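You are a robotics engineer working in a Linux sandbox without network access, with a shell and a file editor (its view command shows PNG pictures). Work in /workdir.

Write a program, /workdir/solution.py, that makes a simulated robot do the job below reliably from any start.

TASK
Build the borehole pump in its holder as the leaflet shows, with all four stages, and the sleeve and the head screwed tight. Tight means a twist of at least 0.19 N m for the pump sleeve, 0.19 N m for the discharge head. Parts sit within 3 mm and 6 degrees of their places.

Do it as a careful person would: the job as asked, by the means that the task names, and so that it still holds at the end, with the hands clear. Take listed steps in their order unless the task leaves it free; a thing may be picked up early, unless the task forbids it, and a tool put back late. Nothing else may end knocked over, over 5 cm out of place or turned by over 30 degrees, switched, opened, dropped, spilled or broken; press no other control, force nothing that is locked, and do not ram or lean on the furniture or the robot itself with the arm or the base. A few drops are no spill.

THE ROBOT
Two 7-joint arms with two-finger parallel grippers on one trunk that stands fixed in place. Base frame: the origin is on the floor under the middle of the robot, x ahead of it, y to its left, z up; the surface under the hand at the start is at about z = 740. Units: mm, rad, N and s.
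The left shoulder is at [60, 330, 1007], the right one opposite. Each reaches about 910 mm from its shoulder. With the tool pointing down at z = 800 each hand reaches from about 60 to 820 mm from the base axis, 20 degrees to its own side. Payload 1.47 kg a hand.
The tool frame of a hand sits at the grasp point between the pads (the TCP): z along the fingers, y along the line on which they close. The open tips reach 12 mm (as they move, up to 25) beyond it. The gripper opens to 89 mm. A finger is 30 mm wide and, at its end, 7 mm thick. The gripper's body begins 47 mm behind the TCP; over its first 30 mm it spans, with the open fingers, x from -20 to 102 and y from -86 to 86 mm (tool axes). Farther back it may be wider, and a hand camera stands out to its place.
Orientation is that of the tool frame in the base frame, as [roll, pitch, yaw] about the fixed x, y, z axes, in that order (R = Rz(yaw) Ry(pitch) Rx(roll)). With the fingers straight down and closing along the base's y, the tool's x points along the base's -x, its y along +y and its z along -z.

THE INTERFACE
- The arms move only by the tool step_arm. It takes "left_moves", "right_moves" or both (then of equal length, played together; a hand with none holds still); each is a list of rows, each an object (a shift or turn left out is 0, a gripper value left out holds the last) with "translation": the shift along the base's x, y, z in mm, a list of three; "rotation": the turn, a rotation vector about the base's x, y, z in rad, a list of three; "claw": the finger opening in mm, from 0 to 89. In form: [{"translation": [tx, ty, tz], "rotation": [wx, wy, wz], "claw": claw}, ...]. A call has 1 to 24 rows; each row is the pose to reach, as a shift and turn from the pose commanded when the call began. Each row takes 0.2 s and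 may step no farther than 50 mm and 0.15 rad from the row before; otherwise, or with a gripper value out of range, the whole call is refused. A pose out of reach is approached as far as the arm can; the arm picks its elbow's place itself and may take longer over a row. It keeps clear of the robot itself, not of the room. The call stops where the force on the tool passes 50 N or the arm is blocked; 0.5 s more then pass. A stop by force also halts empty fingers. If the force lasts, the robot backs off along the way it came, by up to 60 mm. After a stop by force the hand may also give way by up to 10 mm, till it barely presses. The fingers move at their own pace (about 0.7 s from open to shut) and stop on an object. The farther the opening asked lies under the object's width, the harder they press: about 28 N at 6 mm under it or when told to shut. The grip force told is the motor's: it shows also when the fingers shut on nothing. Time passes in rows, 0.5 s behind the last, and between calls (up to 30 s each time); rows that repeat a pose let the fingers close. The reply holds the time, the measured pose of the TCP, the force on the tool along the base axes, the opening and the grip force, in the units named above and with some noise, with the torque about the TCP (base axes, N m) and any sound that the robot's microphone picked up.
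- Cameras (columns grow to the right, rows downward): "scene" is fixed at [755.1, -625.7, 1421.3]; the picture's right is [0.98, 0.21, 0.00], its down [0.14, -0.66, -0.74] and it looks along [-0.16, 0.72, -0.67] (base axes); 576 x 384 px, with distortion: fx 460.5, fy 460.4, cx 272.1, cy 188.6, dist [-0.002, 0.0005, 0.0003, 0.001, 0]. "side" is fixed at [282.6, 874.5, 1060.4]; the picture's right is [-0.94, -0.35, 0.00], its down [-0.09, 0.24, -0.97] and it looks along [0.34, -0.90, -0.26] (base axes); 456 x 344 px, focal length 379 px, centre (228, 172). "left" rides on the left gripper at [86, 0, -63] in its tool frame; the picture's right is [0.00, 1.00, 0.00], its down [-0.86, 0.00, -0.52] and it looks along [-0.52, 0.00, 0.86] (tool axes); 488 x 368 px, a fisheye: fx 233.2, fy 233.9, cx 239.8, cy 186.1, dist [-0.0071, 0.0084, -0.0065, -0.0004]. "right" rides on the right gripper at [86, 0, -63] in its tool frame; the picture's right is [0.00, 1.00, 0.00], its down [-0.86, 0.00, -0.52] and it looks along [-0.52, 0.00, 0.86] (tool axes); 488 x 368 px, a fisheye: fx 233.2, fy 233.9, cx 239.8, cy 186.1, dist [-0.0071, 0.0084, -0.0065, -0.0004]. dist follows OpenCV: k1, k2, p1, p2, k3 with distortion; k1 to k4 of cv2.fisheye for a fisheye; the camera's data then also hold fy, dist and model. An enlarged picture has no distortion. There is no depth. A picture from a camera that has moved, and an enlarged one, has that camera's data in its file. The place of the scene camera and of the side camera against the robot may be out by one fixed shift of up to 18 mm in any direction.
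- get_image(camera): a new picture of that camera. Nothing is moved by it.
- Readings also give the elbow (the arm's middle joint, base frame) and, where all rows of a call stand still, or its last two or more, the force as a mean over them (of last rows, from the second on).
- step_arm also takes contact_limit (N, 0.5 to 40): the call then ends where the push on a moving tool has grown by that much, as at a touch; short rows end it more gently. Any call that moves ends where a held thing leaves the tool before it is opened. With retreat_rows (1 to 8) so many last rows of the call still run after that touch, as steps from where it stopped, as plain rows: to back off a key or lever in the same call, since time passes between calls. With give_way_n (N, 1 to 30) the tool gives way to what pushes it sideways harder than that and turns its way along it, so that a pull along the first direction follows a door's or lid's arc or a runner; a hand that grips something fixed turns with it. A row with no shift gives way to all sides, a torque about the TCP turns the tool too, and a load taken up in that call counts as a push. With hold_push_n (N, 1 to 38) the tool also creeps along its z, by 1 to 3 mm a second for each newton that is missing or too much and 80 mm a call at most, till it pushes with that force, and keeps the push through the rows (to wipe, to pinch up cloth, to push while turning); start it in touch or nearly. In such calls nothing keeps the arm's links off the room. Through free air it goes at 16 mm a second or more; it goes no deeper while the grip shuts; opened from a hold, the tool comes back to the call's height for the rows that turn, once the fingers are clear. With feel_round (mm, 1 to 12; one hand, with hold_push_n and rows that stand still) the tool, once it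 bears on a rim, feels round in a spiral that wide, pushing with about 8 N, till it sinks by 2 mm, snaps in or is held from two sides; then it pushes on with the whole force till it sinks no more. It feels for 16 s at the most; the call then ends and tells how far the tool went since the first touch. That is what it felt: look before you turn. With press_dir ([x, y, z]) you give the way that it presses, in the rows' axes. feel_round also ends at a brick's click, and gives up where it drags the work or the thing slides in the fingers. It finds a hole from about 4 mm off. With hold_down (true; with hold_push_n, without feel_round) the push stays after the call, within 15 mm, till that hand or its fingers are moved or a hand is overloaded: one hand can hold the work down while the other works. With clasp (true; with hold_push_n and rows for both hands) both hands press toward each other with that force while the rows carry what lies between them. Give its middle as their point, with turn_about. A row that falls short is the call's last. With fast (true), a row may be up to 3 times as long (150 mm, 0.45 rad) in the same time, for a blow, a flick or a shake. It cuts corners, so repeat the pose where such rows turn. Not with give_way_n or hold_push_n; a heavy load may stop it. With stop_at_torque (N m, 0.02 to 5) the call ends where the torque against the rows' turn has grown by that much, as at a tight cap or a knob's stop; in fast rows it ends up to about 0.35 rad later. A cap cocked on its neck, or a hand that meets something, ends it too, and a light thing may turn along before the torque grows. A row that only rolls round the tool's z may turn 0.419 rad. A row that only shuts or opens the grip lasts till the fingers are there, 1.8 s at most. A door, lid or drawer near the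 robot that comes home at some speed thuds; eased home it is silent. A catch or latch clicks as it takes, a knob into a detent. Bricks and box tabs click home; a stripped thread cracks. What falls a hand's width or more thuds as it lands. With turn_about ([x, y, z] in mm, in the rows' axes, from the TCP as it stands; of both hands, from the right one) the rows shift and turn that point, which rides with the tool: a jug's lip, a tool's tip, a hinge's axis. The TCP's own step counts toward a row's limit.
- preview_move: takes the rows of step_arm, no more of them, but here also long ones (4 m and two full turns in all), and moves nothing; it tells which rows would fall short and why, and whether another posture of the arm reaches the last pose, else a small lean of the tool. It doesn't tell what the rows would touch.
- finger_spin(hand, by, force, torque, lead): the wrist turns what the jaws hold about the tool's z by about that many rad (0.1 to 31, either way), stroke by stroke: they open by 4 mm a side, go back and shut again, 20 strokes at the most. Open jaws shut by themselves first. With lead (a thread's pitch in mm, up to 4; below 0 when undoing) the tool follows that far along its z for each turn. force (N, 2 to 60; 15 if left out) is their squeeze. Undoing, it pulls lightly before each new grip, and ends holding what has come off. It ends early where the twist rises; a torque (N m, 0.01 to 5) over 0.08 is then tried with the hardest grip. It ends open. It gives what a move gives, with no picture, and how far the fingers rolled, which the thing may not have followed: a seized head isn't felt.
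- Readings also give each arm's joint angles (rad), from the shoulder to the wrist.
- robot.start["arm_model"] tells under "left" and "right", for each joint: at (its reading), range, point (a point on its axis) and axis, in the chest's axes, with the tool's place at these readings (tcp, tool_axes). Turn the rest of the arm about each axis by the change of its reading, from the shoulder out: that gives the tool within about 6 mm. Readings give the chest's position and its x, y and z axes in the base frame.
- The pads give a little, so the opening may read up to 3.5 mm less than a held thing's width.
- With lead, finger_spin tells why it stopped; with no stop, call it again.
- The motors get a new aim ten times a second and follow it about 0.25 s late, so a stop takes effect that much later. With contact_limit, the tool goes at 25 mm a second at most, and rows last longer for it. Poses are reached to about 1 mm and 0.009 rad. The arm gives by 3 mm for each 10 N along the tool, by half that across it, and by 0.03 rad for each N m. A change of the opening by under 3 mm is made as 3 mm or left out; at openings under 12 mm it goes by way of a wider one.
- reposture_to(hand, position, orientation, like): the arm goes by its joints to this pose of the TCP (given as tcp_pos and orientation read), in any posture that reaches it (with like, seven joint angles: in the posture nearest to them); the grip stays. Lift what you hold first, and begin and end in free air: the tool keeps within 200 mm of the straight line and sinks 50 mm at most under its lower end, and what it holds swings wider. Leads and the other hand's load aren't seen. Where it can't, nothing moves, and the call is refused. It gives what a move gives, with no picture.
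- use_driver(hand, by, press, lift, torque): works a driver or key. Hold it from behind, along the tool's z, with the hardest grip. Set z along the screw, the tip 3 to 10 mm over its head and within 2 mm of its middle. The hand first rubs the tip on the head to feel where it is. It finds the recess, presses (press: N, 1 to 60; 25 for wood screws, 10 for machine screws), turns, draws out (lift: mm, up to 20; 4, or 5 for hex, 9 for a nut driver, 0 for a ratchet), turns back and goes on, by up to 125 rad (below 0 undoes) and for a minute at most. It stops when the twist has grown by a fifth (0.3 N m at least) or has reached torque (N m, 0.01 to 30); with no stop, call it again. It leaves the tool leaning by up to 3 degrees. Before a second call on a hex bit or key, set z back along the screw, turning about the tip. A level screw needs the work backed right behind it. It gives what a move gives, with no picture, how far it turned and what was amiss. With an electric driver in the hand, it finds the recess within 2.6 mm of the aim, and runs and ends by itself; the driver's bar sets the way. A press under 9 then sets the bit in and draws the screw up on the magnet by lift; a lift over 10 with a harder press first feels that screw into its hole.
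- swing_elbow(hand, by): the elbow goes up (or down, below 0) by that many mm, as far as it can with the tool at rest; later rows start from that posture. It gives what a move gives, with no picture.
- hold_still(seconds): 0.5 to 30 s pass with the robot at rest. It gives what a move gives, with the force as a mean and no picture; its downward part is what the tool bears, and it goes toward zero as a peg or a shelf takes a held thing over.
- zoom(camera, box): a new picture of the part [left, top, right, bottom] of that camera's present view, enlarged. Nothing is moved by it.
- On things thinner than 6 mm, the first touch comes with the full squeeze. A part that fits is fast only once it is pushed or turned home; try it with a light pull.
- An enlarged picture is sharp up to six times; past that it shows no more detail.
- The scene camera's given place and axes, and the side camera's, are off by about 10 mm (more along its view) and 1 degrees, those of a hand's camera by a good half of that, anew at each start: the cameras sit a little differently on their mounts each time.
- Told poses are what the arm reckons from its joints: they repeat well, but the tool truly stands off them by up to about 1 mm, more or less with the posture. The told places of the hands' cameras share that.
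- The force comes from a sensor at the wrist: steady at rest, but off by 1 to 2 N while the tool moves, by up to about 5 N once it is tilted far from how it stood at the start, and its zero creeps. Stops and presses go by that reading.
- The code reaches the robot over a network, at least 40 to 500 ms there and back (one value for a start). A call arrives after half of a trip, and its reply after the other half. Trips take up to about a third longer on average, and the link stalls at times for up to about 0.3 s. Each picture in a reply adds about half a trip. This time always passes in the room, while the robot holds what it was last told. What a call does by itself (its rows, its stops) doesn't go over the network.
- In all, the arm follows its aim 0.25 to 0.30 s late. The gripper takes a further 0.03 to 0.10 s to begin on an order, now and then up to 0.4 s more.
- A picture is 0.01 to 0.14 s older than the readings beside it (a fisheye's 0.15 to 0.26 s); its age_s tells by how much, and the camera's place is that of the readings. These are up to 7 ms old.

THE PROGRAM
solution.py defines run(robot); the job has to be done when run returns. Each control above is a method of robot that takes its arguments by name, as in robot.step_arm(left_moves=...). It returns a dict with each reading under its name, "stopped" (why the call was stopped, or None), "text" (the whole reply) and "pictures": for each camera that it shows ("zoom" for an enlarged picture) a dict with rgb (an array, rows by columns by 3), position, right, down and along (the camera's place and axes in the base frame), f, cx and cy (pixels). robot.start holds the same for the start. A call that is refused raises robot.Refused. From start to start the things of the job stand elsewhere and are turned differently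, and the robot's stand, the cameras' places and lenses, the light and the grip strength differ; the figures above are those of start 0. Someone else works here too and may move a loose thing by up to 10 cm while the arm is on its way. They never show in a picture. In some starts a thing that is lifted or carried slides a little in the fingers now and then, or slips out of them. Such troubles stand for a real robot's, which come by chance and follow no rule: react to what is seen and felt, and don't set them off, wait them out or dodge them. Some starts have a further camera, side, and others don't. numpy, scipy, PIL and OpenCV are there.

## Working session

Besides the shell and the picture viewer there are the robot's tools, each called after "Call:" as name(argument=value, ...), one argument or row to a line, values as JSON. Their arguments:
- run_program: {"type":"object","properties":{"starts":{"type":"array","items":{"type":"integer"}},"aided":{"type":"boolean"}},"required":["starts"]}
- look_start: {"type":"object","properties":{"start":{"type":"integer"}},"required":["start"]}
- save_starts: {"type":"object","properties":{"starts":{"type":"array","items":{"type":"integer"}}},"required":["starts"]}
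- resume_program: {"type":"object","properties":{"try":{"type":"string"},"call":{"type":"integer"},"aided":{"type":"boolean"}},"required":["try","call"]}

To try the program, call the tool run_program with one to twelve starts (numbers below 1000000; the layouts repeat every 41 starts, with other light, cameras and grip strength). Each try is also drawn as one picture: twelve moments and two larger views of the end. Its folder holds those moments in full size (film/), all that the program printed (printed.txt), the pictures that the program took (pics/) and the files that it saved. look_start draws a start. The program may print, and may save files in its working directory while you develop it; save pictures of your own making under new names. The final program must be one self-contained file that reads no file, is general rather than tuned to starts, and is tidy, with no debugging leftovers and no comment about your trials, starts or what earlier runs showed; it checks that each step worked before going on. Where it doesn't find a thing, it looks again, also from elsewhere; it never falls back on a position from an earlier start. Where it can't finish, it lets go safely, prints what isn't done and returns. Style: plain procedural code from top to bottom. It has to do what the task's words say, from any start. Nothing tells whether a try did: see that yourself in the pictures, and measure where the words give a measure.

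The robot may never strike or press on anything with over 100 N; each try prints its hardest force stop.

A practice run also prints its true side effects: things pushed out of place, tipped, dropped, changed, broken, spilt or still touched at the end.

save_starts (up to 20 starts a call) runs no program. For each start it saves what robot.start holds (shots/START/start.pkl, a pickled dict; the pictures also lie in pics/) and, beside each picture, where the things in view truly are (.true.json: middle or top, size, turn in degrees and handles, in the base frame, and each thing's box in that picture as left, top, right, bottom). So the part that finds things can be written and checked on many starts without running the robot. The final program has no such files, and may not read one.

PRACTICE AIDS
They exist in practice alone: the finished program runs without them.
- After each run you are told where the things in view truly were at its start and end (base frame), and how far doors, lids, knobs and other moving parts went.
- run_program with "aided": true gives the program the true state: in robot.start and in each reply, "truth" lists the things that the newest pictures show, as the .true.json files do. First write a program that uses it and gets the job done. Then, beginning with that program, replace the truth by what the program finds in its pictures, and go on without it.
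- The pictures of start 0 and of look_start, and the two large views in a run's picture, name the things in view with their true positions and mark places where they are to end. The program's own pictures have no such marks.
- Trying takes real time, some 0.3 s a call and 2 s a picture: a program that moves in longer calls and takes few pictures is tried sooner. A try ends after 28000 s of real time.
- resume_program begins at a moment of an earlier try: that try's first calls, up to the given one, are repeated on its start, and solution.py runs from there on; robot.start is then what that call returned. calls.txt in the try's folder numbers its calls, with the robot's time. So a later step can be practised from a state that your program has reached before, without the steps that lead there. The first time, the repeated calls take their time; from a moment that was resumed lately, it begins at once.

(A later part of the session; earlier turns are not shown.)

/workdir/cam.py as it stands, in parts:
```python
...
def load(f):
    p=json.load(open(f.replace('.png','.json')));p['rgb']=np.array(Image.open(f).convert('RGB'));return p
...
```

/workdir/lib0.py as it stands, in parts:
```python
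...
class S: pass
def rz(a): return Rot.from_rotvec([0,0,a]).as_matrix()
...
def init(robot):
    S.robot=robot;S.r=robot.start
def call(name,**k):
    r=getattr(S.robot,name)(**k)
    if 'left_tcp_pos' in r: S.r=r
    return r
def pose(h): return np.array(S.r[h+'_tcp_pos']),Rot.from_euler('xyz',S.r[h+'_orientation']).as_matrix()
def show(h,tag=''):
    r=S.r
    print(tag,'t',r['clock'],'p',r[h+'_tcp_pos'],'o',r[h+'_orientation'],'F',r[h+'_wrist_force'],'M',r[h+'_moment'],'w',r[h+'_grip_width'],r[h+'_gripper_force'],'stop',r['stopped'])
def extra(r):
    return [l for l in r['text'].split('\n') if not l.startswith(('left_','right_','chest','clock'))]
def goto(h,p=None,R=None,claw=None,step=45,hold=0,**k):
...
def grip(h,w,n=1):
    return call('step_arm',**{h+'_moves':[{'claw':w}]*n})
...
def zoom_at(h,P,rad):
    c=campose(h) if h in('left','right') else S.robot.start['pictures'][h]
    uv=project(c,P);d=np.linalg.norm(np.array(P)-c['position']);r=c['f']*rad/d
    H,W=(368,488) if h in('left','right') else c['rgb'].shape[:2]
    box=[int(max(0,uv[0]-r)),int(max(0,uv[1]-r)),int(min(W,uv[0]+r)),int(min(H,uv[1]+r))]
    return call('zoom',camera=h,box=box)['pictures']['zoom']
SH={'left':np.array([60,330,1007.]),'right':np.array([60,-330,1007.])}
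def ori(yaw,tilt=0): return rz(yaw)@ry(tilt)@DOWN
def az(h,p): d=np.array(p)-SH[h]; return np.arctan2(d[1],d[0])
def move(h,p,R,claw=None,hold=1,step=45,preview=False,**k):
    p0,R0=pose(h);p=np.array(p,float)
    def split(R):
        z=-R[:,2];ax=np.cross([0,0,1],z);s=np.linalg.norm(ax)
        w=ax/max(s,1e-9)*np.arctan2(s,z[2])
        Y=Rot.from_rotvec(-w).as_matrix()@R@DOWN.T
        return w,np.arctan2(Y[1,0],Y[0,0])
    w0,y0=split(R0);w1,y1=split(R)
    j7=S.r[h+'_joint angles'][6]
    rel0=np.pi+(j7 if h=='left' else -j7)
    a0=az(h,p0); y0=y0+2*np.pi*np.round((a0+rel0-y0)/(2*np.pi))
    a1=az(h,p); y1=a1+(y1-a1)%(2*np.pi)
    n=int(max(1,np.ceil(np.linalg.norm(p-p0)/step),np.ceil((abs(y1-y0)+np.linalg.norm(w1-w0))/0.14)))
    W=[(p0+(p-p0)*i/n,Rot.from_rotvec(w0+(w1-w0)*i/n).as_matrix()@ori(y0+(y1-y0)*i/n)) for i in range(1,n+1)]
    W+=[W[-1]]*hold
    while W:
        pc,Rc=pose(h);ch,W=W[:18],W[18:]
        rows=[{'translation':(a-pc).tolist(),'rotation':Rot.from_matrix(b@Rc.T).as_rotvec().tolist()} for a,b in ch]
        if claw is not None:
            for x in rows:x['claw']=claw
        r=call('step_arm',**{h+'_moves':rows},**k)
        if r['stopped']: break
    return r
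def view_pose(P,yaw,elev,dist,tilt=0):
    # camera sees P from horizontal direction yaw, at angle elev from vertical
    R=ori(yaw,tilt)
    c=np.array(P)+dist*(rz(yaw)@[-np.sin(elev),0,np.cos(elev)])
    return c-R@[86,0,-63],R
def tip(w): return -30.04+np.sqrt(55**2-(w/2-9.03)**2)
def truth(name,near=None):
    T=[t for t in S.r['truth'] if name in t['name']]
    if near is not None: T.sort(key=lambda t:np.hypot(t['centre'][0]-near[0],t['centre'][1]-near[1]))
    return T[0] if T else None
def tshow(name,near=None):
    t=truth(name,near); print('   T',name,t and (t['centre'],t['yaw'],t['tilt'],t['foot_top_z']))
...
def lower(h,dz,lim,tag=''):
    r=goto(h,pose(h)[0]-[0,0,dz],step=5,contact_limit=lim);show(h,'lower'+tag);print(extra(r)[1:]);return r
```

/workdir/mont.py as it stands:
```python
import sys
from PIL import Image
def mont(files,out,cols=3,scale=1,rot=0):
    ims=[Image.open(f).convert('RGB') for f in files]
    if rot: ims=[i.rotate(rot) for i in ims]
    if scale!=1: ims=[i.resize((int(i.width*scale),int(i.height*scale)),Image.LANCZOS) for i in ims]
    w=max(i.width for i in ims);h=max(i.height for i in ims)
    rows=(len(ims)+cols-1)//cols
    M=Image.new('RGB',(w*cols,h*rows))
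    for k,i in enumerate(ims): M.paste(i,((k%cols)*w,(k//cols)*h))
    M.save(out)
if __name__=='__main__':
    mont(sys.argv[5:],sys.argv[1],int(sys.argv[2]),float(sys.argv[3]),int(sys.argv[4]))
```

View /workdir/tmp/a.png

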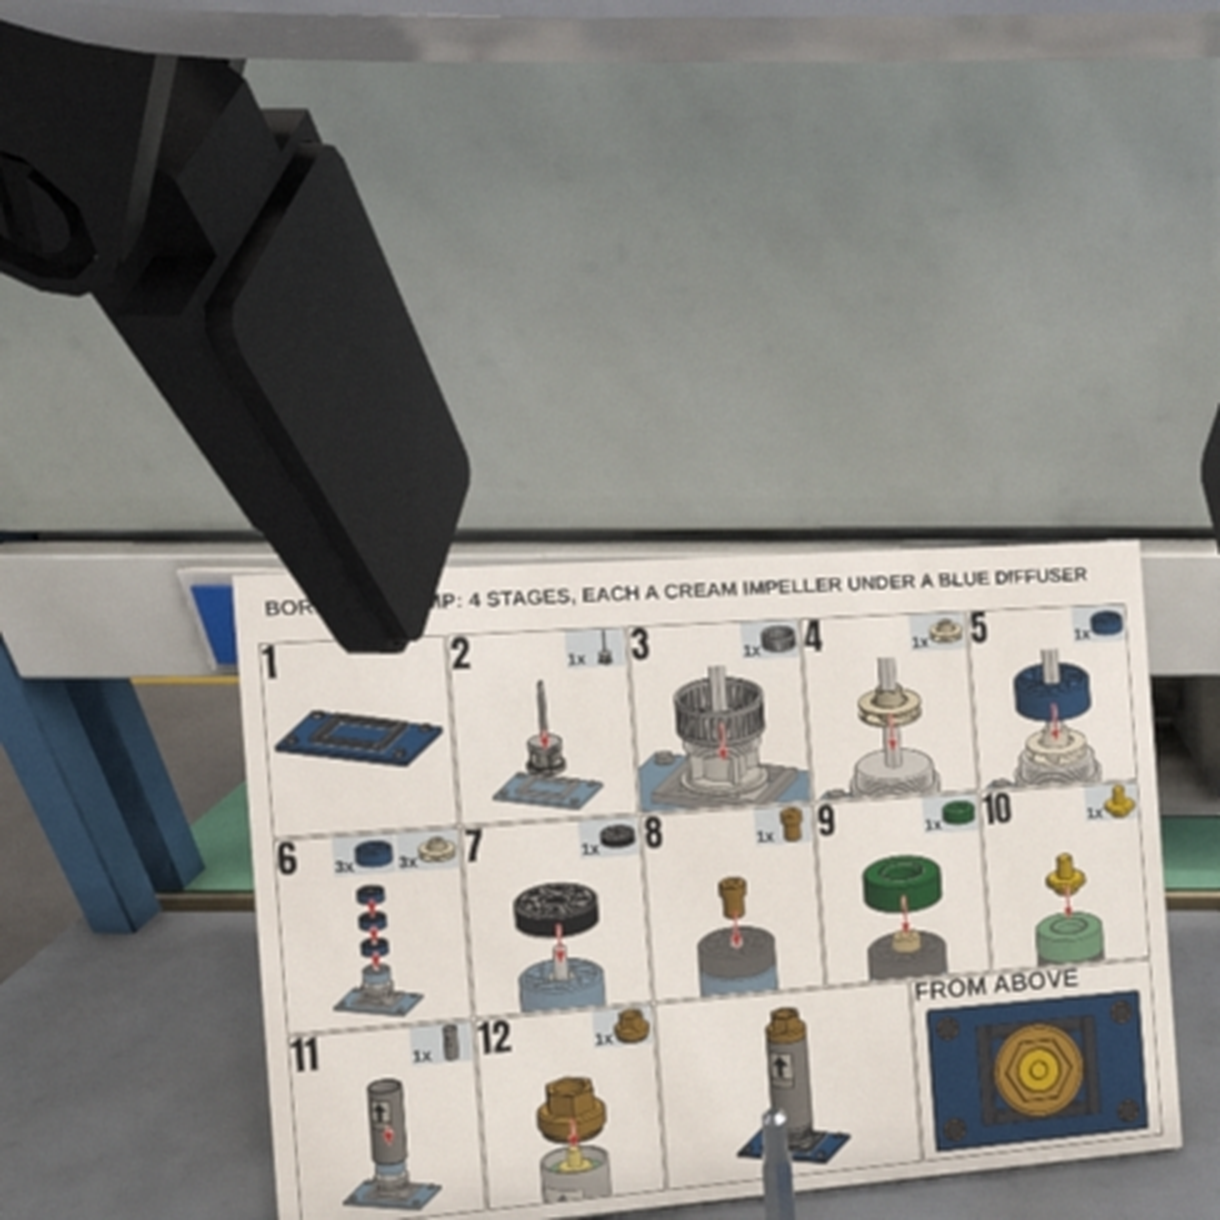

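```bash
cd /workdir && cat > e.py <<'EOF'
def repo(h,p,R):
    s=1 if h=='left' else -1
    a=az(h,p); yv=R[:,1]; yaw=np.arctan2(-yv[0],yv[1]); rel=(yaw-a)%(2*np.pi)
    return call('reposture_to',hand=h,position=list(map(float,p)),orientation=Rot.from_matrix(R).as_euler('xyz').tolist(),like=[-s*a,0.2,0,1.7,0,1.2,s*(rel-np.pi)])
def park(h):
    s=1 if h=='left' else -1
    p,R=pose(h);move(h,[p[0],p[1],max(p[2],990)],R)
    move(h,[400,s*430,1030],ori(np.pi))
def mv(h,p,R,**k):
    r=move(h,p,R,**k)
    e=np.linalg.norm(pose(h)[0]-p)
    if e>2.5: print('SHORT',e,p,S.r[h+'_joint angles'],r['stopped'])
    return r
HH={'left':np.array([570.55,80.0]),'right':np.array([570.5,81.3])}
def do(h,name,xy,zt,w,yaw,yaw2,seat,top,op=10):
    H=HH[h]
    R=ori(yaw);p=np.array([xy[0],xy[1],740+zt+tip(w)])
    mv(h,[*xy,985],R,claw=min(89,w+16));mv(h,p+[0,0,25],R)
    goto(h,p,R,contact_limit=8,hold=1)
    grip(h,max(0,w-8),2);show(h,name+' grip')
    off=pose(h)[0][2]-740;dxy=pose(h)[0][:2]-xy
    mv(h,[*xy,985],R)
    R2=ori(yaw2);dxy=(rz(yaw2-yaw)@[*dxy,0])[:2]
    mv(h,[*(H+dxy),985],R2);mv(h,[*(H+dxy),top+8+off],R2)
    zoom_at(h,[*H,top+5],45)
    z=max(850,seat+off+1)
    lower(h,pose(h)[0][2]-z,5);tshow(name,H)
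    grip(h,w+op,3);mv(h,[*H,960],R2);zoom_at(h,[*H,seat+10],45);tshow(name,H)
def run(robot):
    init(robot)
    r=np.radians
    repo('left',[450,330,1030],ori(np.pi));repo('right',[400,-430,1030],ori(np.pi))
    do('left','impeller',(376,201),1.5,40,r(188),r(150),814,894)
    park('left')
    do('right','diffuser',(564,-151),10,50,r(180),r(200),814,894)
    park('right')
    do('left','impeller',(542,386),1.5,40,r(186),r(150),834,894)
    park('left')
    do('right','diffuser',(438,-147),10,50,r(180),r(200),834,894)
    park('right')
    do('left','impeller',(680,414),1.5,40,r(194),r(150),854,894)
    do('left','diffuser',(708,6),10,50,r(180),r(150),854,894)
    do('left','spider',(547,211),6,50,r(90),r(150),874,894)
    park('left')
    do('right','bush',(645,-38),16,18,r(180),r(200),875,894)
    do('right','seat',(686,-134),8,50,r(180),r(200),890,900)
    do('right','poppet',(470,-245),16,12,r(180),r(200),902,910)
EOF
cat lib0.py e.py > solution.py
```

```text
(no output)
```

Call:
resume_program(
  try="runs/010_start0",
  call=74,
  aided=true,
)

```text
start 0: the program ran to its end; ended at 346 s after 132 calls; force stops 0; side effects: none; picture: runs/014_start0/film.png
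truly, at the start (base frame, mm): inlet body middle [701.0, 270.0, 813.0], turned 64.0 degrees; inlet screen middle [574.0, -56.0, 752.0], turned 141.0 degrees; stage impeller middle [376.0, 201.0, 749.0], turned 68.0 degrees; stage diffuser middle [437.0, -4.0, 750.0], turned 56.0 degrees; stage impeller middle [456.0, 169.0, 749.0], turned 44.0 degrees; stage diffuser middle [564.0, -151.0, 750.0], turned 159.0 degrees; stage impeller middle [542.0, 386.0, 749.0], turned -54.0 degrees; stage diffuser middle [438.0, -147.0, 750.0], turned -41.0 degrees; stage impeller middle [680.0, 414.0, 749.0], turned -106.0 degrees; stage diffuser middle [708.0, 6.0, 750.0], turned -106.0 degrees; bearing spider middle [547.0, 211.0, 748.0], turned 155.0 degrees; flanged shaft bush middle [645.0, -38.0, 752.0], turned -169.0 degrees; valve seat middle [686.0, -134.0, 749.0], turned 7.0 degrees; valve poppet middle [470.0, -245.0, 754.0], turned 154.0 degrees; pump sleeve middle [871.0, -116.0, 769.0], turned 19.0 degrees; discharge head middle [588.0, -287.0, 762.0], turned -83.0 degrees
truly, at the end (base frame, mm): inlet body middle [570.0, 80.0, 821.0], turned 90.0 degrees; inlet screen middle [571.0, 80.0, 770.0], turned 141.0 degrees; stage impeller middle [571.0, 80.0, 823.0], turned 29.0 degrees; stage diffuser middle [571.0, 81.0, 804.0], turned 52.0 degrees; stage impeller middle [571.0, 80.0, 803.0], turned 30.0 degrees; stage diffuser middle [570.0, 80.0, 824.0], turned 179.0 degrees; stage impeller middle [571.0, 80.0, 843.0], turned -90.0 degrees; stage diffuser middle [570.0, 80.0, 844.0], turned -19.0 degrees; stage impeller middle [571.0, 80.0, 863.0], turned -150.0 degrees; stage diffuser middle [572.0, 80.0, 864.0], turned -137.0 degrees; bearing spider middle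 [570.0, 80.0, 882.0], turned -144.0 degrees; flanged shaft bush middle [570.0, 80.0, 886.0], turned -140.0 degrees; valve seat middle [571.0, 81.0, 899.0], turned 27.0 degrees; valve poppet middle [571.0, 80.0, 915.0], turned 172.0 degrees; pump sleeve middle [871.0, -116.0, 769.0], turned 19.0 degrees; discharge head middle [588.0, -287.0, 762.0], turned -83.0 degrees
[794.0, 814.0])
impeller grip t 229.2 p [680.4, 414.0, 766.5] o [3.136, -0.002, 0.243] F [0.0, -0.2, 0.3] M [0.03, -0.01, 0.0] w 40.0 26.9 stop None
lower t 238.7 p [571.4, 79.8, 881.7] o [-3.142, 0.004, -0.525] F [-0.1, -0.4, 0.4] M [0.07, -0.03, 0.01] w 40.0 27.6 stop None
[]
   T impeller ([571.0, 80.0, 823.0], 29.0, 0, [814.0, 833.0])
   T impeller ([571.0, 80.0, 823.0], 29.0, 0, [814.0, 833.0])
SHORT 38.43774186915773 [708, 6, 985] [0.424, 1.016, 0.148, 0.468, -0.126, 1.663, 0.365] None
diffuser grip t 250.3 p [708.1, 6.8, 772.3] o [-3.138, -0.002, -0.005] F [0.0, -0.1, 0.5] M [0.02, -0.01, 0.01] w 48.9 27.3 stop None
SHORT 192.10275895988588 [708, 6, 985] [0.454, 1.356, 0.052, 0.377, -0.051, 1.41, 0.468] None
lower t 258.5 p [571.8, 80.1, 886.7] o [-3.14, 0.002, -0.524] F [-0.2, 0.0, 0.2] M [0.01, -0.03, 0.0] w 48.9 26.8 stop None
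[]
   T diffuser ([570.0, 80.0, 824.0], 179.0, 0, [814.0, 834.0])
   T diffuser ([571.0, 80.0, 864.0], -137.0, 0, [854.0, 874.0])
spider grip t 270.9 p [547.0, 210.8, 768.1] o [-3.142, 0.0, -1.573] F [-0.2, -0.3, 0.4] M [0.06, -0.03, 0.01] w 49.6 27.5 stop None
lower t 279.4 p [571.1, 79.8, 902.3] o [3.141, 0.002, -0.522] F [0.0, -0.4, 0.0] M [0.06, -0.01, -0.01] w 49.6 27.4 stop None
[]
   T spider ([570.0, 80.0, 882.0], -145.0, 0, [874.0, 890.0])
   T spider ([570.0, 80.0, 882.0], -144.0, 0, [874.0, 890.0])
bush grip t 296.4 p [645.0, -37.3, 781.6] o [-3.138, 0.002, -0.004] F [0.0, 0.2, -0.4] M [-0.02, 0.0, 0.01] w 17.6 27.9 stop None
lower t 304.1 p [570.4, 80.9, 918.2] o [3.141, -0.002, 0.349] F [-0.7, -0.9, -0.4] M [-0.04, 0.02, -0.01] w 17.6 28.3 stop None
[]
   T bush ([571.0, 80.0, 889.0], -147.0, 3, [876.0, 901.0])
   T bush ([570.0, 80.0, 886.0], -141.0, 0, [874.0, 898.0])
seat grip t 315.9 p [686.1, -133.4, 770.8] o [-3.136, 0.005, -0.002] F [0.0, 0.2, -0.4] M [-0.04, 0.0, 0.0] w 50.0 27.8 stop None
lower t 323.8 p [570.1, 81.6, 921.6] o [3.14, -0.005, 0.349] F [-0.2, -0.1, -0.8] M [-0.02, 0.0, 0.0] w 50.0 27.3 stop None
[]
   T seat ([571.0, 81.0, 900.0], 27.0, 1, [890.0, 909.0])
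   T seat ([570.0, 81.0, 899.0], 27.0, 0, [890.0, 908.0])
poppet grip t 335.0 p [469.6, -245.4, 780.6] o [3.142, -0.007, -0.004] F [0.1, 0.1, -0.5] M [-0.03, 0.0, 0.0] w 12.0 19.0 stop None
lower t 342.8 p [570.4, 80.8, 943.8] o [3.138, 0.002, 0.347] F [-0.2, 0.2, -0.7] M [-0.02, -0.02, 0.0] w 12.0 19.2 stop None
[]
   T poppet ([571.0, 80.0, 917.0], 174.0, 0, [903.0, 931.0])
   T poppet ([571.0, 80.0, 915.0], 172.0, 0, [901.0, 929.0])
```

```bash
cd /workdir && ls runs/014_start0/pics | grep png | tr '\n' ' '; tail -3 runs/014_start0/calls.txt; python3 mont.py tmp/a.png 5 0.65 180 $(ls runs/014_start0/pics/*zoom.png | tail -20)
```

```text
093_zoom.png 105_zoom.png 110_zoom.png 122_zoom.png 127_zoom.png 139_zoom.png 144_zoom.png 155_zoom.png 160_zoom.png 171_zoom.png 176_zoom.png 185_zoom.png 189_zoom.png 198_zoom.png 203_zoom.png 214_zoom.png 218_zoom.png 227_zoom.png 231_zoom.png 240_zoom.png 244_zoom.png 204 344.4 s step_arm
205 345.7 s step_arm
206 345.9 s zoom
```

View /workdir/tmp/a.png

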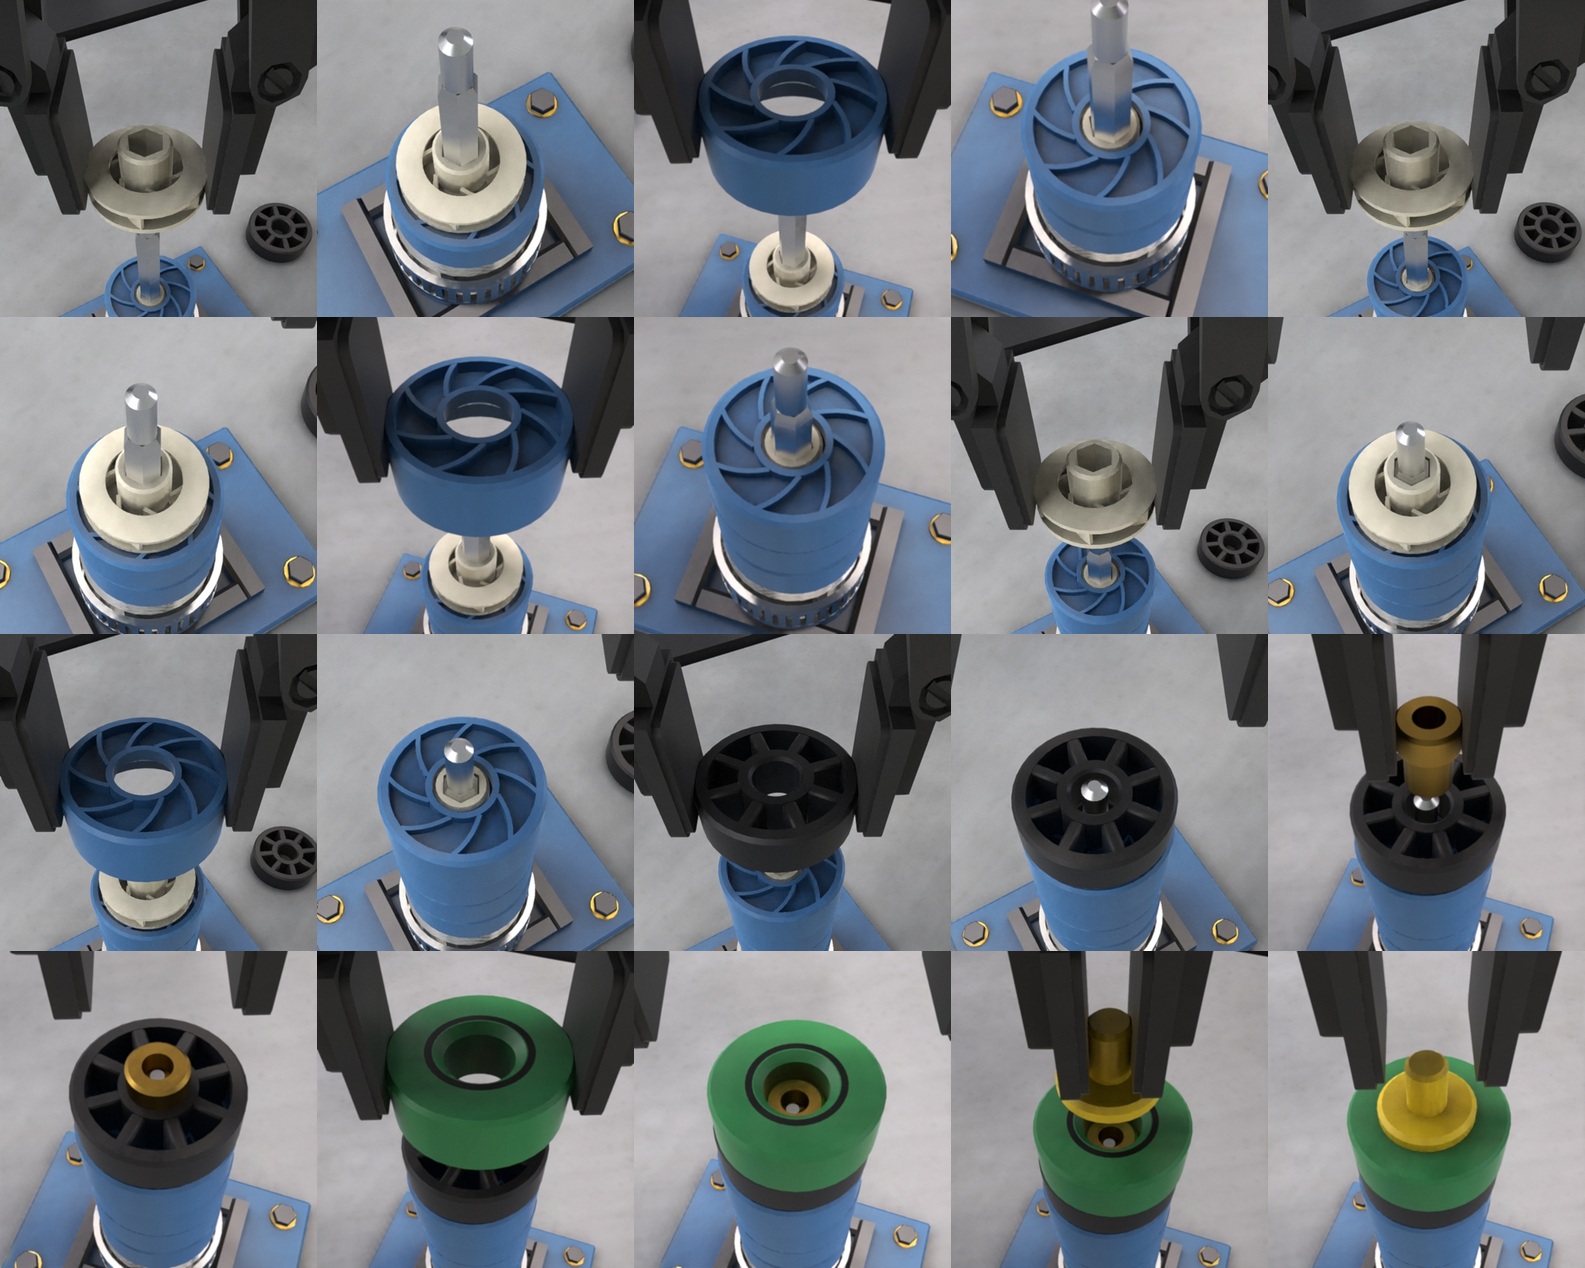

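```bash
cd /workdir && python3 -c "
import pickle
d=pickle.load(open('shots/0/start.pkl','rb'))
for h in ('left','right'):
    m=d['arm_model'][h]
    print(h,{k:v for k,v in m.items() if k!='joints'})
    for j in m.get('joints',[]): print(j)
print(d.keys())
"
```

```text
left {'at': [1.57341, -0.50946, -1.17181, 2.12773, -0.49288, 1.26467, -2.52793], 'range': [[-3.05433, 3.05433], [-2.02458, 2.05949], [-3.05433, 3.05433], [-0.05236, 3.15905], [-3.05433, 3.05433], [-1.65806, 3.10669], [-3.05433, 3.05433]], 'point': [[60.0, 330.0, 0.0], [60.0, 330.0, 0.0], [60.4, 472.9, 255.8], [108.7, 455.0, 265.7], [413.9, 285.5, 228.0], [413.9, 285.5, 228.0], [476.3, 241.9, 131.0]], 'axis': [[0.0, 0.0, -1.0], [1.0, -0.0026, 0.0], [-0.0012, -0.4877, -0.873], [0.3905, 0.8035, -0.4494], [-0.7808, 0.5476, 0.3006], [0.5747, 0.8183, 0.0021], [-0.0018, -0.0013, 1.0]], 'slides': [False, False, False, False, False, False, False], 'tcp': [476.6, 242.1, -18.8], 'tool_axes': [[-1.0, -0.0013, -0.0018], [-0.0013, 1.0, 0.0013], [0.0018, 0.0013, -1.0]]}
right {'at': [1.42576, -0.47543, -0.87266, 2.17136, -0.3721, 1.3062, -2.42985], 'range': [[-3.05433, 3.05433], [-2.02458, 2.05949], [-3.05433, 3.05433], [-0.05236, 3.15905], [-3.05433, 3.05433], [-1.65806, 3.10669], [-3.05433, 3.05433]], 'point': [[60.0, -330.0, 0.0], [60.0, -330.0, 0.0], [40.6, -462.7, 260.5], [84.7, -438.8, 275.9], [367.7, -231.7, 256.7], [367.7, -231.7, 256.7], [425.4, -182.0, 159.9]], 'axis': [[0.0, 0.0, 1.0], [-0.9895, 0.1446, 0.0], [-0.0662, -0.4529, 0.8891], [-0.5375, 0.7669, 0.3507], [0.7309, 0.6311, -0.2597], [-0.6536, 0.7568, -0.0004], [0.0016, 0.0009, -1.0]], 'slides': [False, False, False, False, False, False, False], 'tcp': [425.6, -181.8, 10.1], 'tool_axes': [[-1.0, -0.0006, -0.0016], [-0.0006, 1.0, 0.0009], [0.0016, 0.0009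, -1.0]]}
dict_keys(['stopped', 'text', 'clock', 'left_tcp_pos', 'left_orientation', 'left_wrist_force', 'left_moment', 'left_grip_width', 'left_gripper_force', 'left_joint angles', 'left_elbow', 'right_tcp_pos', 'right_orientation', 'right_wrist_force', 'right_moment', 'right_grip_width', 'right_gripper_force', 'right_joint angles', 'right_elbow', 'chest position', 'chest axes', 'pictures', 'arm_model'])
```

```bash
cd /workdir && sed -i '/^def run/,$d' e.py && cat e.py >> lib0.py && cat > e.py <<'EOF'
def run(robot):
    init(robot)
    r=np.radians;h='right'
    mv(h,[570,81,1000],pose(h)[1])
    c=np.array([871,-116,769.]);u=np.array([np.sin(r(19)),-np.cos(r(19)),0])
    # tool x along -u or +u
    yaw=r(19+90)
    R=Rot.from_rotvec(u*r(38)).as_matrix()@ori(yaw);print(R[:,2])
    mv(h,[650,-200,1000],ori(yaw),claw=80)
    mv(h,c-150*R[:,2],R);zoom_at(h,c,100);print(S.r['right_joint angles'])
    mv(h,c-50*R[:,2],R)
    p=c-(tip(58)-9)*R[:,2]
    goto(h,p,R,contact_limit=8,hold=1);show(h,'down');print(S.r['right_joint angles'])
    grip(h,48,2);show(h,'grip');zoom_at(h,c,80)
    mv(h,p+[-30,0,120],R);show(h,'up');tshow('sleeve')
    q=np.array([520,-150,769.]);a=az(h,q);R2=rz(a+np.pi/2-yaw)@R
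    mv(h,q+[0,0,120]+rz(a+np.pi/2-yaw)@(p-c),R2);mv(h,q+[0,0,12]+rz(a+np.pi/2-yaw)@(p-c),R2)
    lower(h,20,4);grip(h,76,2);mv(h,pose(h)[0]-100*R2[:,2],R2);zoom_at(h,q,100);tshow('sleeve')
    for yaw,el in ((np.pi,0.6),(np.pi,0.0),(np.pi/2,0.5)):
        p,R=view_pose(q,a+yaw,el,230);mv(h,p,R);zoom_at(h,q,90)
    tshow('sleeve')
EOF
cat lib0.py e.py > solution.py
```

```text
(no output)
```

Call:
resume_program(
  try="runs/014_start0",
  call=206,
  aided=true,
)

```text
start 0: the program ran to its end; ended at 384 s after 21 calls; force stops 0; side effects: none; picture: runs/015_start0/film.png
truly, at the start (base frame, mm): inlet body middle [701.0, 270.0, 813.0], turned 64.0 degrees; inlet screen middle [574.0, -56.0, 752.0], turned 141.0 degrees; stage impeller middle [376.0, 201.0, 749.0], turned 68.0 degrees; stage diffuser middle [437.0, -4.0, 750.0], turned 56.0 degrees; stage impeller middle [456.0, 169.0, 749.0], turned 44.0 degrees; stage diffuser middle [564.0, -151.0, 750.0], turned 159.0 degrees; stage impeller middle [542.0, 386.0, 749.0], turned -54.0 degrees; stage diffuser middle [438.0, -147.0, 750.0], turned -41.0 degrees; stage impeller middle [680.0, 414.0, 749.0], turned -106.0 degrees; stage diffuser middle [708.0, 6.0, 750.0], turned -106.0 degrees; bearing spider middle [547.0, 211.0, 748.0], turned 155.0 degrees; flanged shaft bush middle [645.0, -38.0, 752.0], turned -169.0 degrees; valve seat middle [686.0, -134.0, 749.0], turned 7.0 degrees; valve poppet middle [470.0, -245.0, 754.0], turned 154.0 degrees; pump sleeve middle [871.0, -116.0, 769.0], turned 19.0 degrees; discharge head middle [588.0, -287.0, 762.0], turned -83.0 degrees
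truly, at the end (base frame, mm): inlet body middle [570.0, 80.0, 821.0], turned 90.0 degrees; inlet screen middle [571.0, 80.0, 770.0], turned 141.0 degrees; stage impeller middle [571.0, 80.0, 823.0], turned 29.0 degrees; stage diffuser middle [571.0, 81.0, 804.0], turned 52.0 degrees; stage impeller middle [571.0, 80.0, 803.0], turned 30.0 degrees; stage diffuser middle [570.0, 80.0, 824.0], turned 179.0 degrees; stage impeller middle [571.0, 80.0, 843.0], turned -90.0 degrees; stage diffuser middle [570.0, 80.0, 844.0], turned -19.0 degrees; stage impeller middle [571.0, 80.0, 863.0], turned -150.0 degrees; stage diffuser middle [572.0, 80.0, 864.0], turned -137.0 degrees; bearing spider middle [570.0, 80.0, 882.0], turned -144.0 degrees; flanged shaft bush middle [570.0, 80.0, 886.0], turned -140.0 degrees; valve seat middle [571.0, 81.0, 899.0], turned 27.0 degrees; valve poppet middle [571.0, 80.0, 915.0], turned 172.0 degrees; pump sleeve middle [516.0, -153.0, 769.0], turned -159.0 degrees; discharge head middle [588.0, -287.0, 762.0], turned -83.0 degrees
[ 0.58211936  0.20043977 -0.78801075]
[0.038, 0.702, 0.234, 1.592, -0.232, 0.211, 1.613]
down t 357.3 p [864.1, -119.2, 780.6] o [-2.473, -0.002, -1.243] F [-1.1, -0.8, 2.0] M [-0.03, 0.03, 0.01] w 79.9 0.4 stop None
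[0.148, 1.23, 0.182, 0.949, -0.208, 0.309, 1.571]
grip t 358.9 p [863.5, -117.5, 779.6] o [-2.471, -0.005, -1.241] F [-1.0, 2.1, 1.8] M [-0.19, -0.15, 0.02] w 57.3 23.9 stop None
up t 360.9 p [834.6, -119.6, 898.3] o [-2.478, 0.004, -1.244] F [0.2, -0.4, -3.2] M [0.05, 0.02, 0.04] w 57.3 23.9 stop None
   T sleeve ([842.0, -118.0, 888.0], -146.0, 90, [857.0, 918.0])
lower t 369.2 p [511.8, -153.3, 779.4] o [-2.48, -0.002, -1.197] F [-0.4, 0.1, -3.1] M [-0.01, -0.06, 0.0] w 57.3 23.8 stop stopped in row 4 (right hand): the force on the tool changed by as much as was asked; the commanded pose now lies on the row's line, as far along as the tool got
["stopped in row 4 (right hand): the force on the tool changed by as much as was asked; the commanded pose now lies on the row's line, as far along as the tool got"]
   T sleeve ([516.0, -153.0, 769.0], -159.0, 90, [736.0, 802.0])
   T sleeve ([516.0, -153.0, 769.0], -159.0, 90, [736.0, 802.0])
```

```bash
cd /workdir && python3 mont.py tmp/a.png 3 1 180 $(ls runs/015_start0/pics/*zoom.png | tail -6); tail -3 runs/015_start0/calls.txt
```

```text
225 379.9 s zoom
226 383.4 s step_arm
227 383.6 s zoom
```

View /workdir/tmp/a.png

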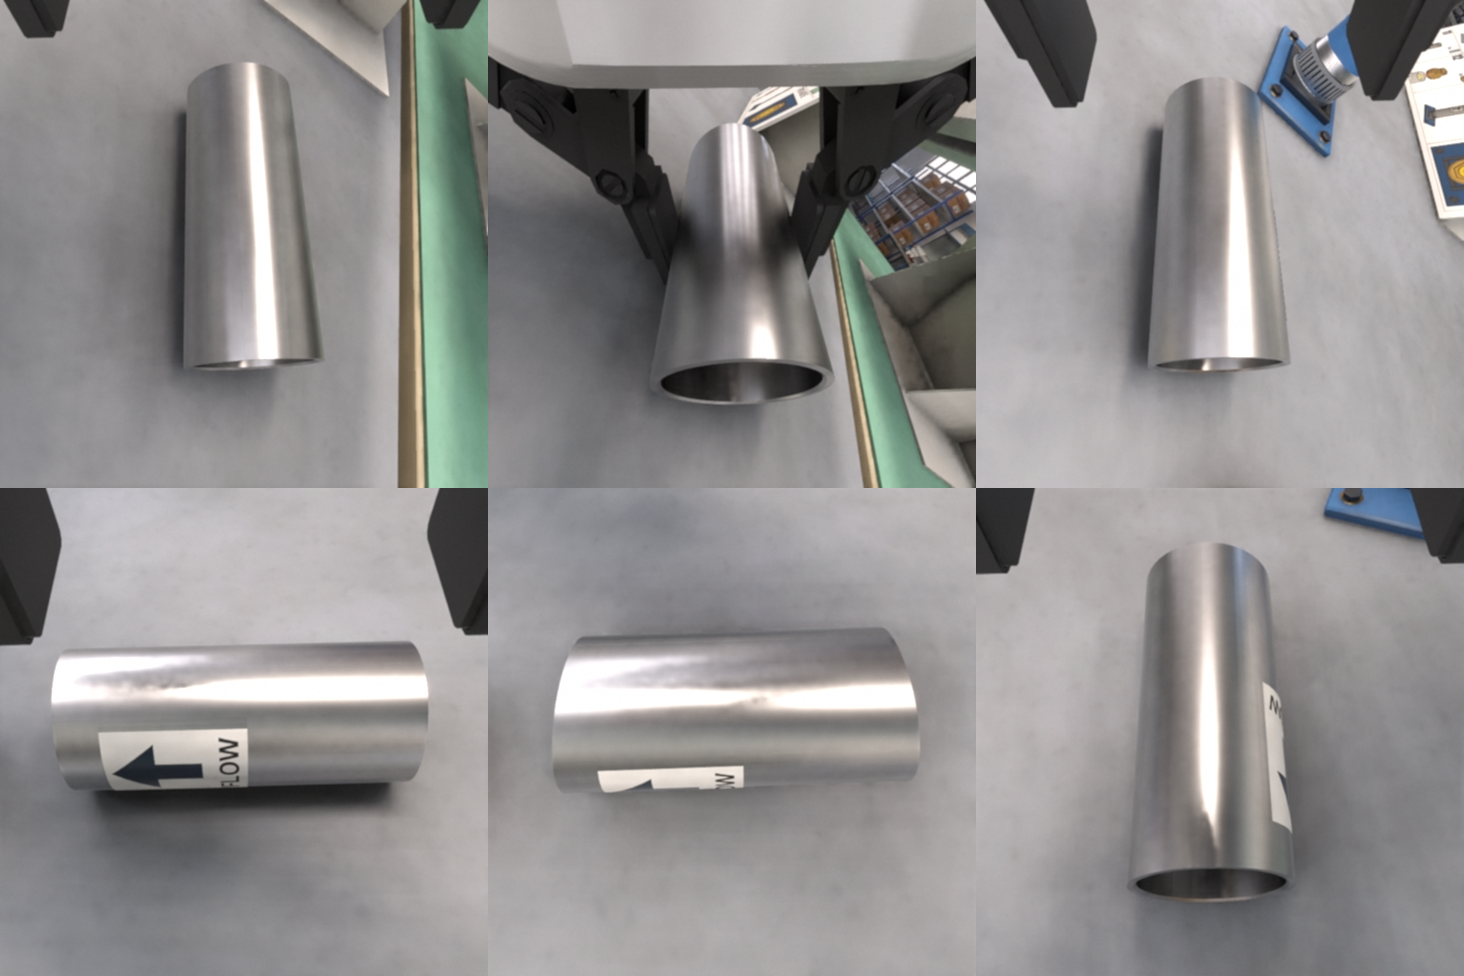

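```bash
cd /workdir && cat > e.py <<'EOF'
def run(robot):
    init(robot)
    r=np.radians;h='right'
    c=np.array([516.3,-153,769.]);yaw=r(-68.6);u=rz(yaw)@[1,0,0]
    R=ori(yaw,r(45));g=c+24*u;p=g-8*R[:,2]
    mv(h,[500,-200,1000],ori(yaw),claw=80)
    mv(h,p-120*R[:,2],R);zoom_at(h,c,90);print(S.r['right_joint angles'])
    mv(h,p-50*R[:,2],R)
    goto(h,p,R,contact_limit=8,hold=1);show(h,'down');print(S.r['right_joint angles'])
    grip(h,48,2);show(h,'grip');zoom_at(h,c,80)
    mv(h,p+[0,0,140],R);show(h,'up');tshow('sleeve')
    R2=ori(yaw,r(-45));p2=np.array([516,-153,740+92.])-8*R2[:,2]
    mv(h,p2+[0,0,50],R2);mv(h,p2+[0,0,10],R2);call('get_image',camera=h);tshow('sleeve');print(S.r['right_joint angles'])
    lower(h,20,4);grip(h,80,2);mv(h,pose(h)[0]-100*R2[:,2],R2);zoom_at(h,[516,-153,810],100);tshow('sleeve')
    t=truth('sleeve')['centre']
    R=ori(r(200));mv(h,[t[0],t[1],980],R);zoom_at(h,[t[0],t[1],850],60)
    z=876-5
    goto(h,[t[0],t[1],z],R,contact_limit=8,hold=1);grip(h,48,2);show(h,'grip')
    H=HH[h];off=z-740
    mv(h,[t[0],t[1],935+off],R);mv(h,[*H,935+off],R);call('get_image',camera=h);zoom_at(h,[*H,935],50);tshow('sleeve');print(S.r['right_joint angles'])
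    for i in range(3):
        q=lower(h,min(55,pose(h)[0][2]-off-778),6);call('get_image',camera=h);tshow('sleeve')
        if q['stopped']:break
EOF
cat lib0.py e.py > solution.py
```

```text
(no output)
```

Call:
resume_program(
  try="runs/015_start0",
  call=227,
  aided=true,
)

```text
start 0: the program crashed; ended at 388 s after 2 calls; force stops 0; side effects: none; picture: runs/016_start0/film.png
truly, at the start (base frame, mm): inlet body middle [701.0, 270.0, 813.0], turned 64.0 degrees; inlet screen middle [574.0, -56.0, 752.0], turned 141.0 degrees; stage impeller middle [376.0, 201.0, 749.0], turned 68.0 degrees; stage diffuser middle [437.0, -4.0, 750.0], turned 56.0 degrees; stage impeller middle [456.0, 169.0, 749.0], turned 44.0 degrees; stage diffuser middle [564.0, -151.0, 750.0], turned 159.0 degrees; stage impeller middle [542.0, 386.0, 749.0], turned -54.0 degrees; stage diffuser middle [438.0, -147.0, 750.0], turned -41.0 degrees; stage impeller middle [680.0, 414.0, 749.0], turned -106.0 degrees; stage diffuser middle [708.0, 6.0, 750.0], turned -106.0 degrees; bearing spider middle [547.0, 211.0, 748.0], turned 155.0 degrees; flanged shaft bush middle [645.0, -38.0, 752.0], turned -169.0 degrees; valve seat middle [686.0, -134.0, 749.0], turned 7.0 degrees; valve poppet middle [470.0, -245.0, 754.0], turned 154.0 degrees; pump sleeve middle [871.0, -116.0, 769.0], turned 19.0 degrees; discharge head middle [588.0, -287.0, 762.0], turned -83.0 degrees
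truly, at the end (base frame, mm): inlet body middle [570.0, 80.0, 821.0], turned 90.0 degrees; inlet screen middle [571.0, 80.0, 770.0], turned 141.0 degrees; stage diffuser middle [571.0, 81.0, 804.0], turned 52.0 degrees; stage diffuser middle [570.0, 80.0, 824.0], turned 179.0 degrees; stage diffuser middle [570.0, 80.0, 844.0], turned -19.0 degrees; stage diffuser middle [572.0, 80.0, 864.0], turned -137.0 degrees; bearing spider middle [570.0, 80.0, 882.0], turned -144.0 degrees; valve seat middle [571.0, 81.0, 899.0], turned 27.0 degrees; valve poppet middle [571.0, 80.0, 915.0], turned 172.0 degrees; pump sleeve middle [516.0, -153.0, 769.0], turned -159.0 degrees; discharge head middle [588.0, -287.0, 762.0], turned -83.0 degrees
Traceback (most recent call last):
  File "solution.py", line 148, in run
    mv(h,[500,-200,1000],ori(yaw),claw=80)
    ~~^^^^^^^^^^^^^^^^^^^^^^^^^^^^^^^^^^^^
  File "solution.py", line 124, in mv
    r=move(h,p,R,**k)
  File "solution.py", line 84, in move
    r=call('step_arm',**{h+'_moves':rows},**k)
  File "solution.py", line 11, in call
    r=getattr(S.robot,name)(**k)
Refused: row 1 steps farther than a row can; nothing moved
```

```bash
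cd /workdir && sed -i 's#np.linalg.norm(w1-w0))/0.14#np.linalg.norm(w1-w0))/0.12#' lib0.py && cat lib0.py e.py > solution.py
```

```text
(no output)
```

Call:
resume_program(
  try="runs/015_start0",
  call=227,
  aided=true,
)

```text
start 0: the program ran to its end; ended at 427 s after 30 calls; force stops 0; side effects: none; picture: runs/017_start0/film.png
truly, at the start (base frame, mm): inlet body middle [701.0, 270.0, 813.0], turned 64.0 degrees; inlet screen middle [574.0, -56.0, 752.0], turned 141.0 degrees; stage impeller middle [376.0, 201.0, 749.0], turned 68.0 degrees; stage diffuser middle [437.0, -4.0, 750.0], turned 56.0 degrees; stage impeller middle [456.0, 169.0, 749.0], turned 44.0 degrees; stage diffuser middle [564.0, -151.0, 750.0], turned 159.0 degrees; stage impeller middle [542.0, 386.0, 749.0], turned -54.0 degrees; stage diffuser middle [438.0, -147.0, 750.0], turned -41.0 degrees; stage impeller middle [680.0, 414.0, 749.0], turned -106.0 degrees; stage diffuser middle [708.0, 6.0, 750.0], turned -106.0 degrees; bearing spider middle [547.0, 211.0, 748.0], turned 155.0 degrees; flanged shaft bush middle [645.0, -38.0, 752.0], turned -169.0 degrees; valve seat middle [686.0, -134.0, 749.0], turned 7.0 degrees; valve poppet middle [470.0, -245.0, 754.0], turned 154.0 degrees; pump sleeve middle [871.0, -116.0, 769.0], turned 19.0 degrees; discharge head middle [588.0, -287.0, 762.0], turned -83.0 degrees
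truly, at the end (base frame, mm): inlet body middle [570.0, 80.0, 821.0], turned 90.0 degrees; inlet screen middle [571.0, 80.0, 770.0], turned 141.0 degrees; stage diffuser middle [571.0, 81.0, 804.0], turned 52.0 degrees; stage diffuser middle [570.0, 80.0, 824.0], turned 179.0 degrees; stage diffuser middle [570.0, 80.0, 844.0], turned -19.0 degrees; stage diffuser middle [572.0, 80.0, 864.0], turned -137.0 degrees; bearing spider middle [570.0, 80.0, 882.0], turned -144.0 degrees; valve seat middle [571.0, 81.0, 899.0], turned 27.0 degrees; valve poppet middle [571.0, 80.0, 915.0], turned 172.0 degrees; pump sleeve middle [516.0, -153.0, 769.0], turned -159.0 degrees; discharge head middle [588.0, -287.0, 762.0], turned -83.0 degrees
, -1.642, -3.065]
SHORT 160.58759591851316 [ 540.02144004 -213.52998068  810.01219331] [-0.426, 1.096, 1.623, 1.44, 2.051, -1.653, -3.06] None
down t 392.9 p [506.6, -190.5, 954.2] o [-3.115, -0.065, 1.014] F [-0.1, -0.1, -0.3] M [0.02, -0.01, 0.01] w 79.7 0.1 stop None
[-0.473, 1.176, 1.707, 1.515, 1.981, -1.651, -3.056]
grip t 394.5 p [506.6, -190.4, 954.2] o [-3.116, -0.065, 1.023] F [0.0, -0.1, -0.4] M [0.03, 0.0, 0.01] w 47.6 0.0 stop None
SHORT 45.31257921213266 [ 527.12109761 -180.61218663  914.65685425] [-0.478, 1.18, 1.712, 1.524, 1.984, -1.646, -3.061] None
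up t 395.9 p [505.4, -190.0, 953.3] o [-3.11, -0.072, 1.023] F [0.0, -0.2, -0.3] M [0.03, 0.0, 0.01] w 47.6 0.1 stop None
   T sleeve ([516.0, -153.0, 769.0], -159.0, 90, [736.0, 802.0])
SHORT 73.68433766634304 [ 513.93594521 -147.73315295  887.65685425] [-0.473, 1.171, 1.7, 1.56, 1.963, -1.639, -3.067] None
SHORT 104.04896273096627 [ 513.93594521 -147.73315295  847.65685425] [-0.463, 1.183, 1.703, 1.587, 1.929, -1.651, -3.058] None
   T sleeve ([516.0, -153.0, 769.0], -159.0, 90, [736.0, 802.0])
[-0.463, 1.183, 1.703, 1.587, 1.929, -1.651, -3.058]
lower t 400.2 p [501.8, -185.2, 924.2] o [3.11, -0.038, 1.086] F [0.0, -0.3, -0.4] M [0.04, 0.01, 0.01] w 47.6 0.0 stop None
[]
SHORT 92.82704864118125 [ 475.99931515 -119.16441189  995.11067812] [-0.429, 1.194, 1.672, 1.625, 1.883, -1.658, -3.06] None
   T sleeve ([516.0, -153.0, 769.0], -159.0, 90, [736.0, 802.0])
grip t 413.2 p [515.8, -153.0, 871.3] o [3.142, -0.002, 0.349] F [0.0, -0.3, -0.2] M [0.04, 0.0, 0.01] w 47.6 0.1 stop None
SHORT 10.102474944289552 [516.0, -153.0, 1066] [0.298, 0.705, 0.199, 0.787, 3.007, -1.655, -3.054] None
SHORT 236.66668544600864 [np.float64(570.5), np.float64(81.3), 1066] [0.305, 0.719, 0.202, 0.771, 3.002, -1.66, -3.044] None
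   T sleeve ([516.0, -153.0, 769.0], -159.0, 90, [736.0, 802.0])
[0.305, 0.719, 0.202, 0.771, 3.002, -1.66, -3.044]
lower t 420.7 p [515.9, -148.7, 999.7] o [3.137, -0.003, 0.349] F [0.0, -0.1, -0.2] M [0.02, 0.01, 0.0] w 47.6 0.1 stop None
[]
   T sleeve ([516.0, -153.0, 769.0], -159.0, 90, [736.0, 802.0])
lower t 424.1 p [516.2, -149.2, 944.9] o [3.137, -0.003, 0.349] F [-0.2, -0.5, -0.4] M [0.07, -0.02, 0.01] w 47.6 0.2 stop None
[]
   T sleeve ([516.0, -153.0, 769.0], -159.0, 90, [736.0, 802.0])
lower t 426.9 p [516.1, -148.7, 909.1] o [3.137, -0.003, 0.349] F [-0.2, -0.1, -0.2] M [0.02, -0.02, 0.0] w 47.6 0.1 stop None
[]
   T sleeve ([516.0, -153.0, 769.0], -159.0, 90, [736.0, 802.0])
```

```bash
cd /workdir && cat >> lib0.py <<'EOF'
import pickle,os
def chain(h,Q):
    m=S.arm[h];R=np.tile(np.eye(3),(len(Q),1,1));t=np.zeros((len(Q),3));A=[];O=[]
    for k in range(7):
        A.append(R@m['axis'][k]);O.append(R@m['point'][k]+t)
        T=Rot.from_rotvec(A[-1]*(Q[:,k,None]-m['at'][k])).as_matrix()
        R=T@R;t=np.einsum('nij,nj->ni',T,t-O[-1])+O[-1]
    return R@m['tcp']+t,R@np.transpose(m['tool_axes']),np.stack(A,1),np.stack(O,1)
def solve(h,P,R):
    P=np.reshape(P,(-1,3));R=np.reshape(R,(-1,3,3));s=1 if h=='left' else -1
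    d=P-247*R[:,:,2]-SH[h];a=np.arctan2(d[:,1],d[:,0]);rel=(np.arctan2(-R[:,0,1],R[:,1,1])-a)%(2*np.pi)
    Q=np.tile([0,0.3,0,1.5,0,1.2,0],(len(P),1));Q[:,0]=-s*a;Q[:,6]=s*(rel-np.pi);free=[0,1,3,4,5,6]
    for i in range(25):
        p,r,A,O=chain(h,Q)
        e=np.hstack([(P-[0,0,1007.1]-p)/300,Rot.from_matrix(R@r.transpose(0,2,1)).as_rotvec()])
        J=np.concatenate([np.cross(A,p[:,None]-O)/300,A],2)[:,free]
        dq=np.linalg.solve(J@J.transpose(0,2,1)+0.002*np.eye(6),J@e[...,None])[...,0]
        Q[:,free]+=dq/np.maximum(1,np.abs(dq).max(1,keepdims=True)/0.4)
    return Q,np.linalg.norm(e,axis=1)*300
def fly(h,p,R,claw=None):
    Q,e=solve(h,p,R);t=S.r['clock']
    r=call('reposture_to',hand=h,position=list(map(float,p)),orientation=Rot.from_matrix(R).as_euler('xyz').tolist(),like=Q[0].tolist())
    print('fly',e.round(1),Q[0].round(2),S.r[h+'_joint angles'],(pose(h)[0]-p).round(1),Rot.from_matrix(pose(h)[1]@R.T).as_rotvec().round(3),round(S.r['clock']-t,1),extra(r)[1:])
    if claw is not None: grip(h,claw)
EOF
python3 - <<'EOF'
import pickle,re
d=pickle.load(open('/workdir/shots/0/start.pkl','rb'))
s=open('/workdir/lib0.py').read()
s=s.replace("S.robot=robot;S.r=robot.start","S.robot=robot;S.r=robot.start;S.arm=robot.start.get('arm_model') or "+repr(d['arm_model']))
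open('/workdir/lib0.py','w').write(s)
s=open('/workdir/e.py').read()
s=s.replace("mv(h,[500,-200,1000],ori(yaw),claw=80)\n    mv(h,p-120*R[:,2],R)","print('arm_model' in robot.start);mv(h,pose(h)[0]+[0,0,60],pose(h)[1]);fly(h,p-200*R[:,2]+[0,0,60],R,claw=80)\n    mv(h,p-120*R[:,2],R)")
s=s.replace("R=ori(r(200));mv(h,[t[0],t[1],980],R)","mv(h,pose(h)[0]+[0,0,80],R2);R=ori(r(200));fly(h,[t[0],t[1],1000],R);mv(h,[t[0],t[1],950],R)")
open('/workdir/e.py','w').write(s)
EOF
cat lib0.py e.py > solution.py
```

```text
(no output)
```

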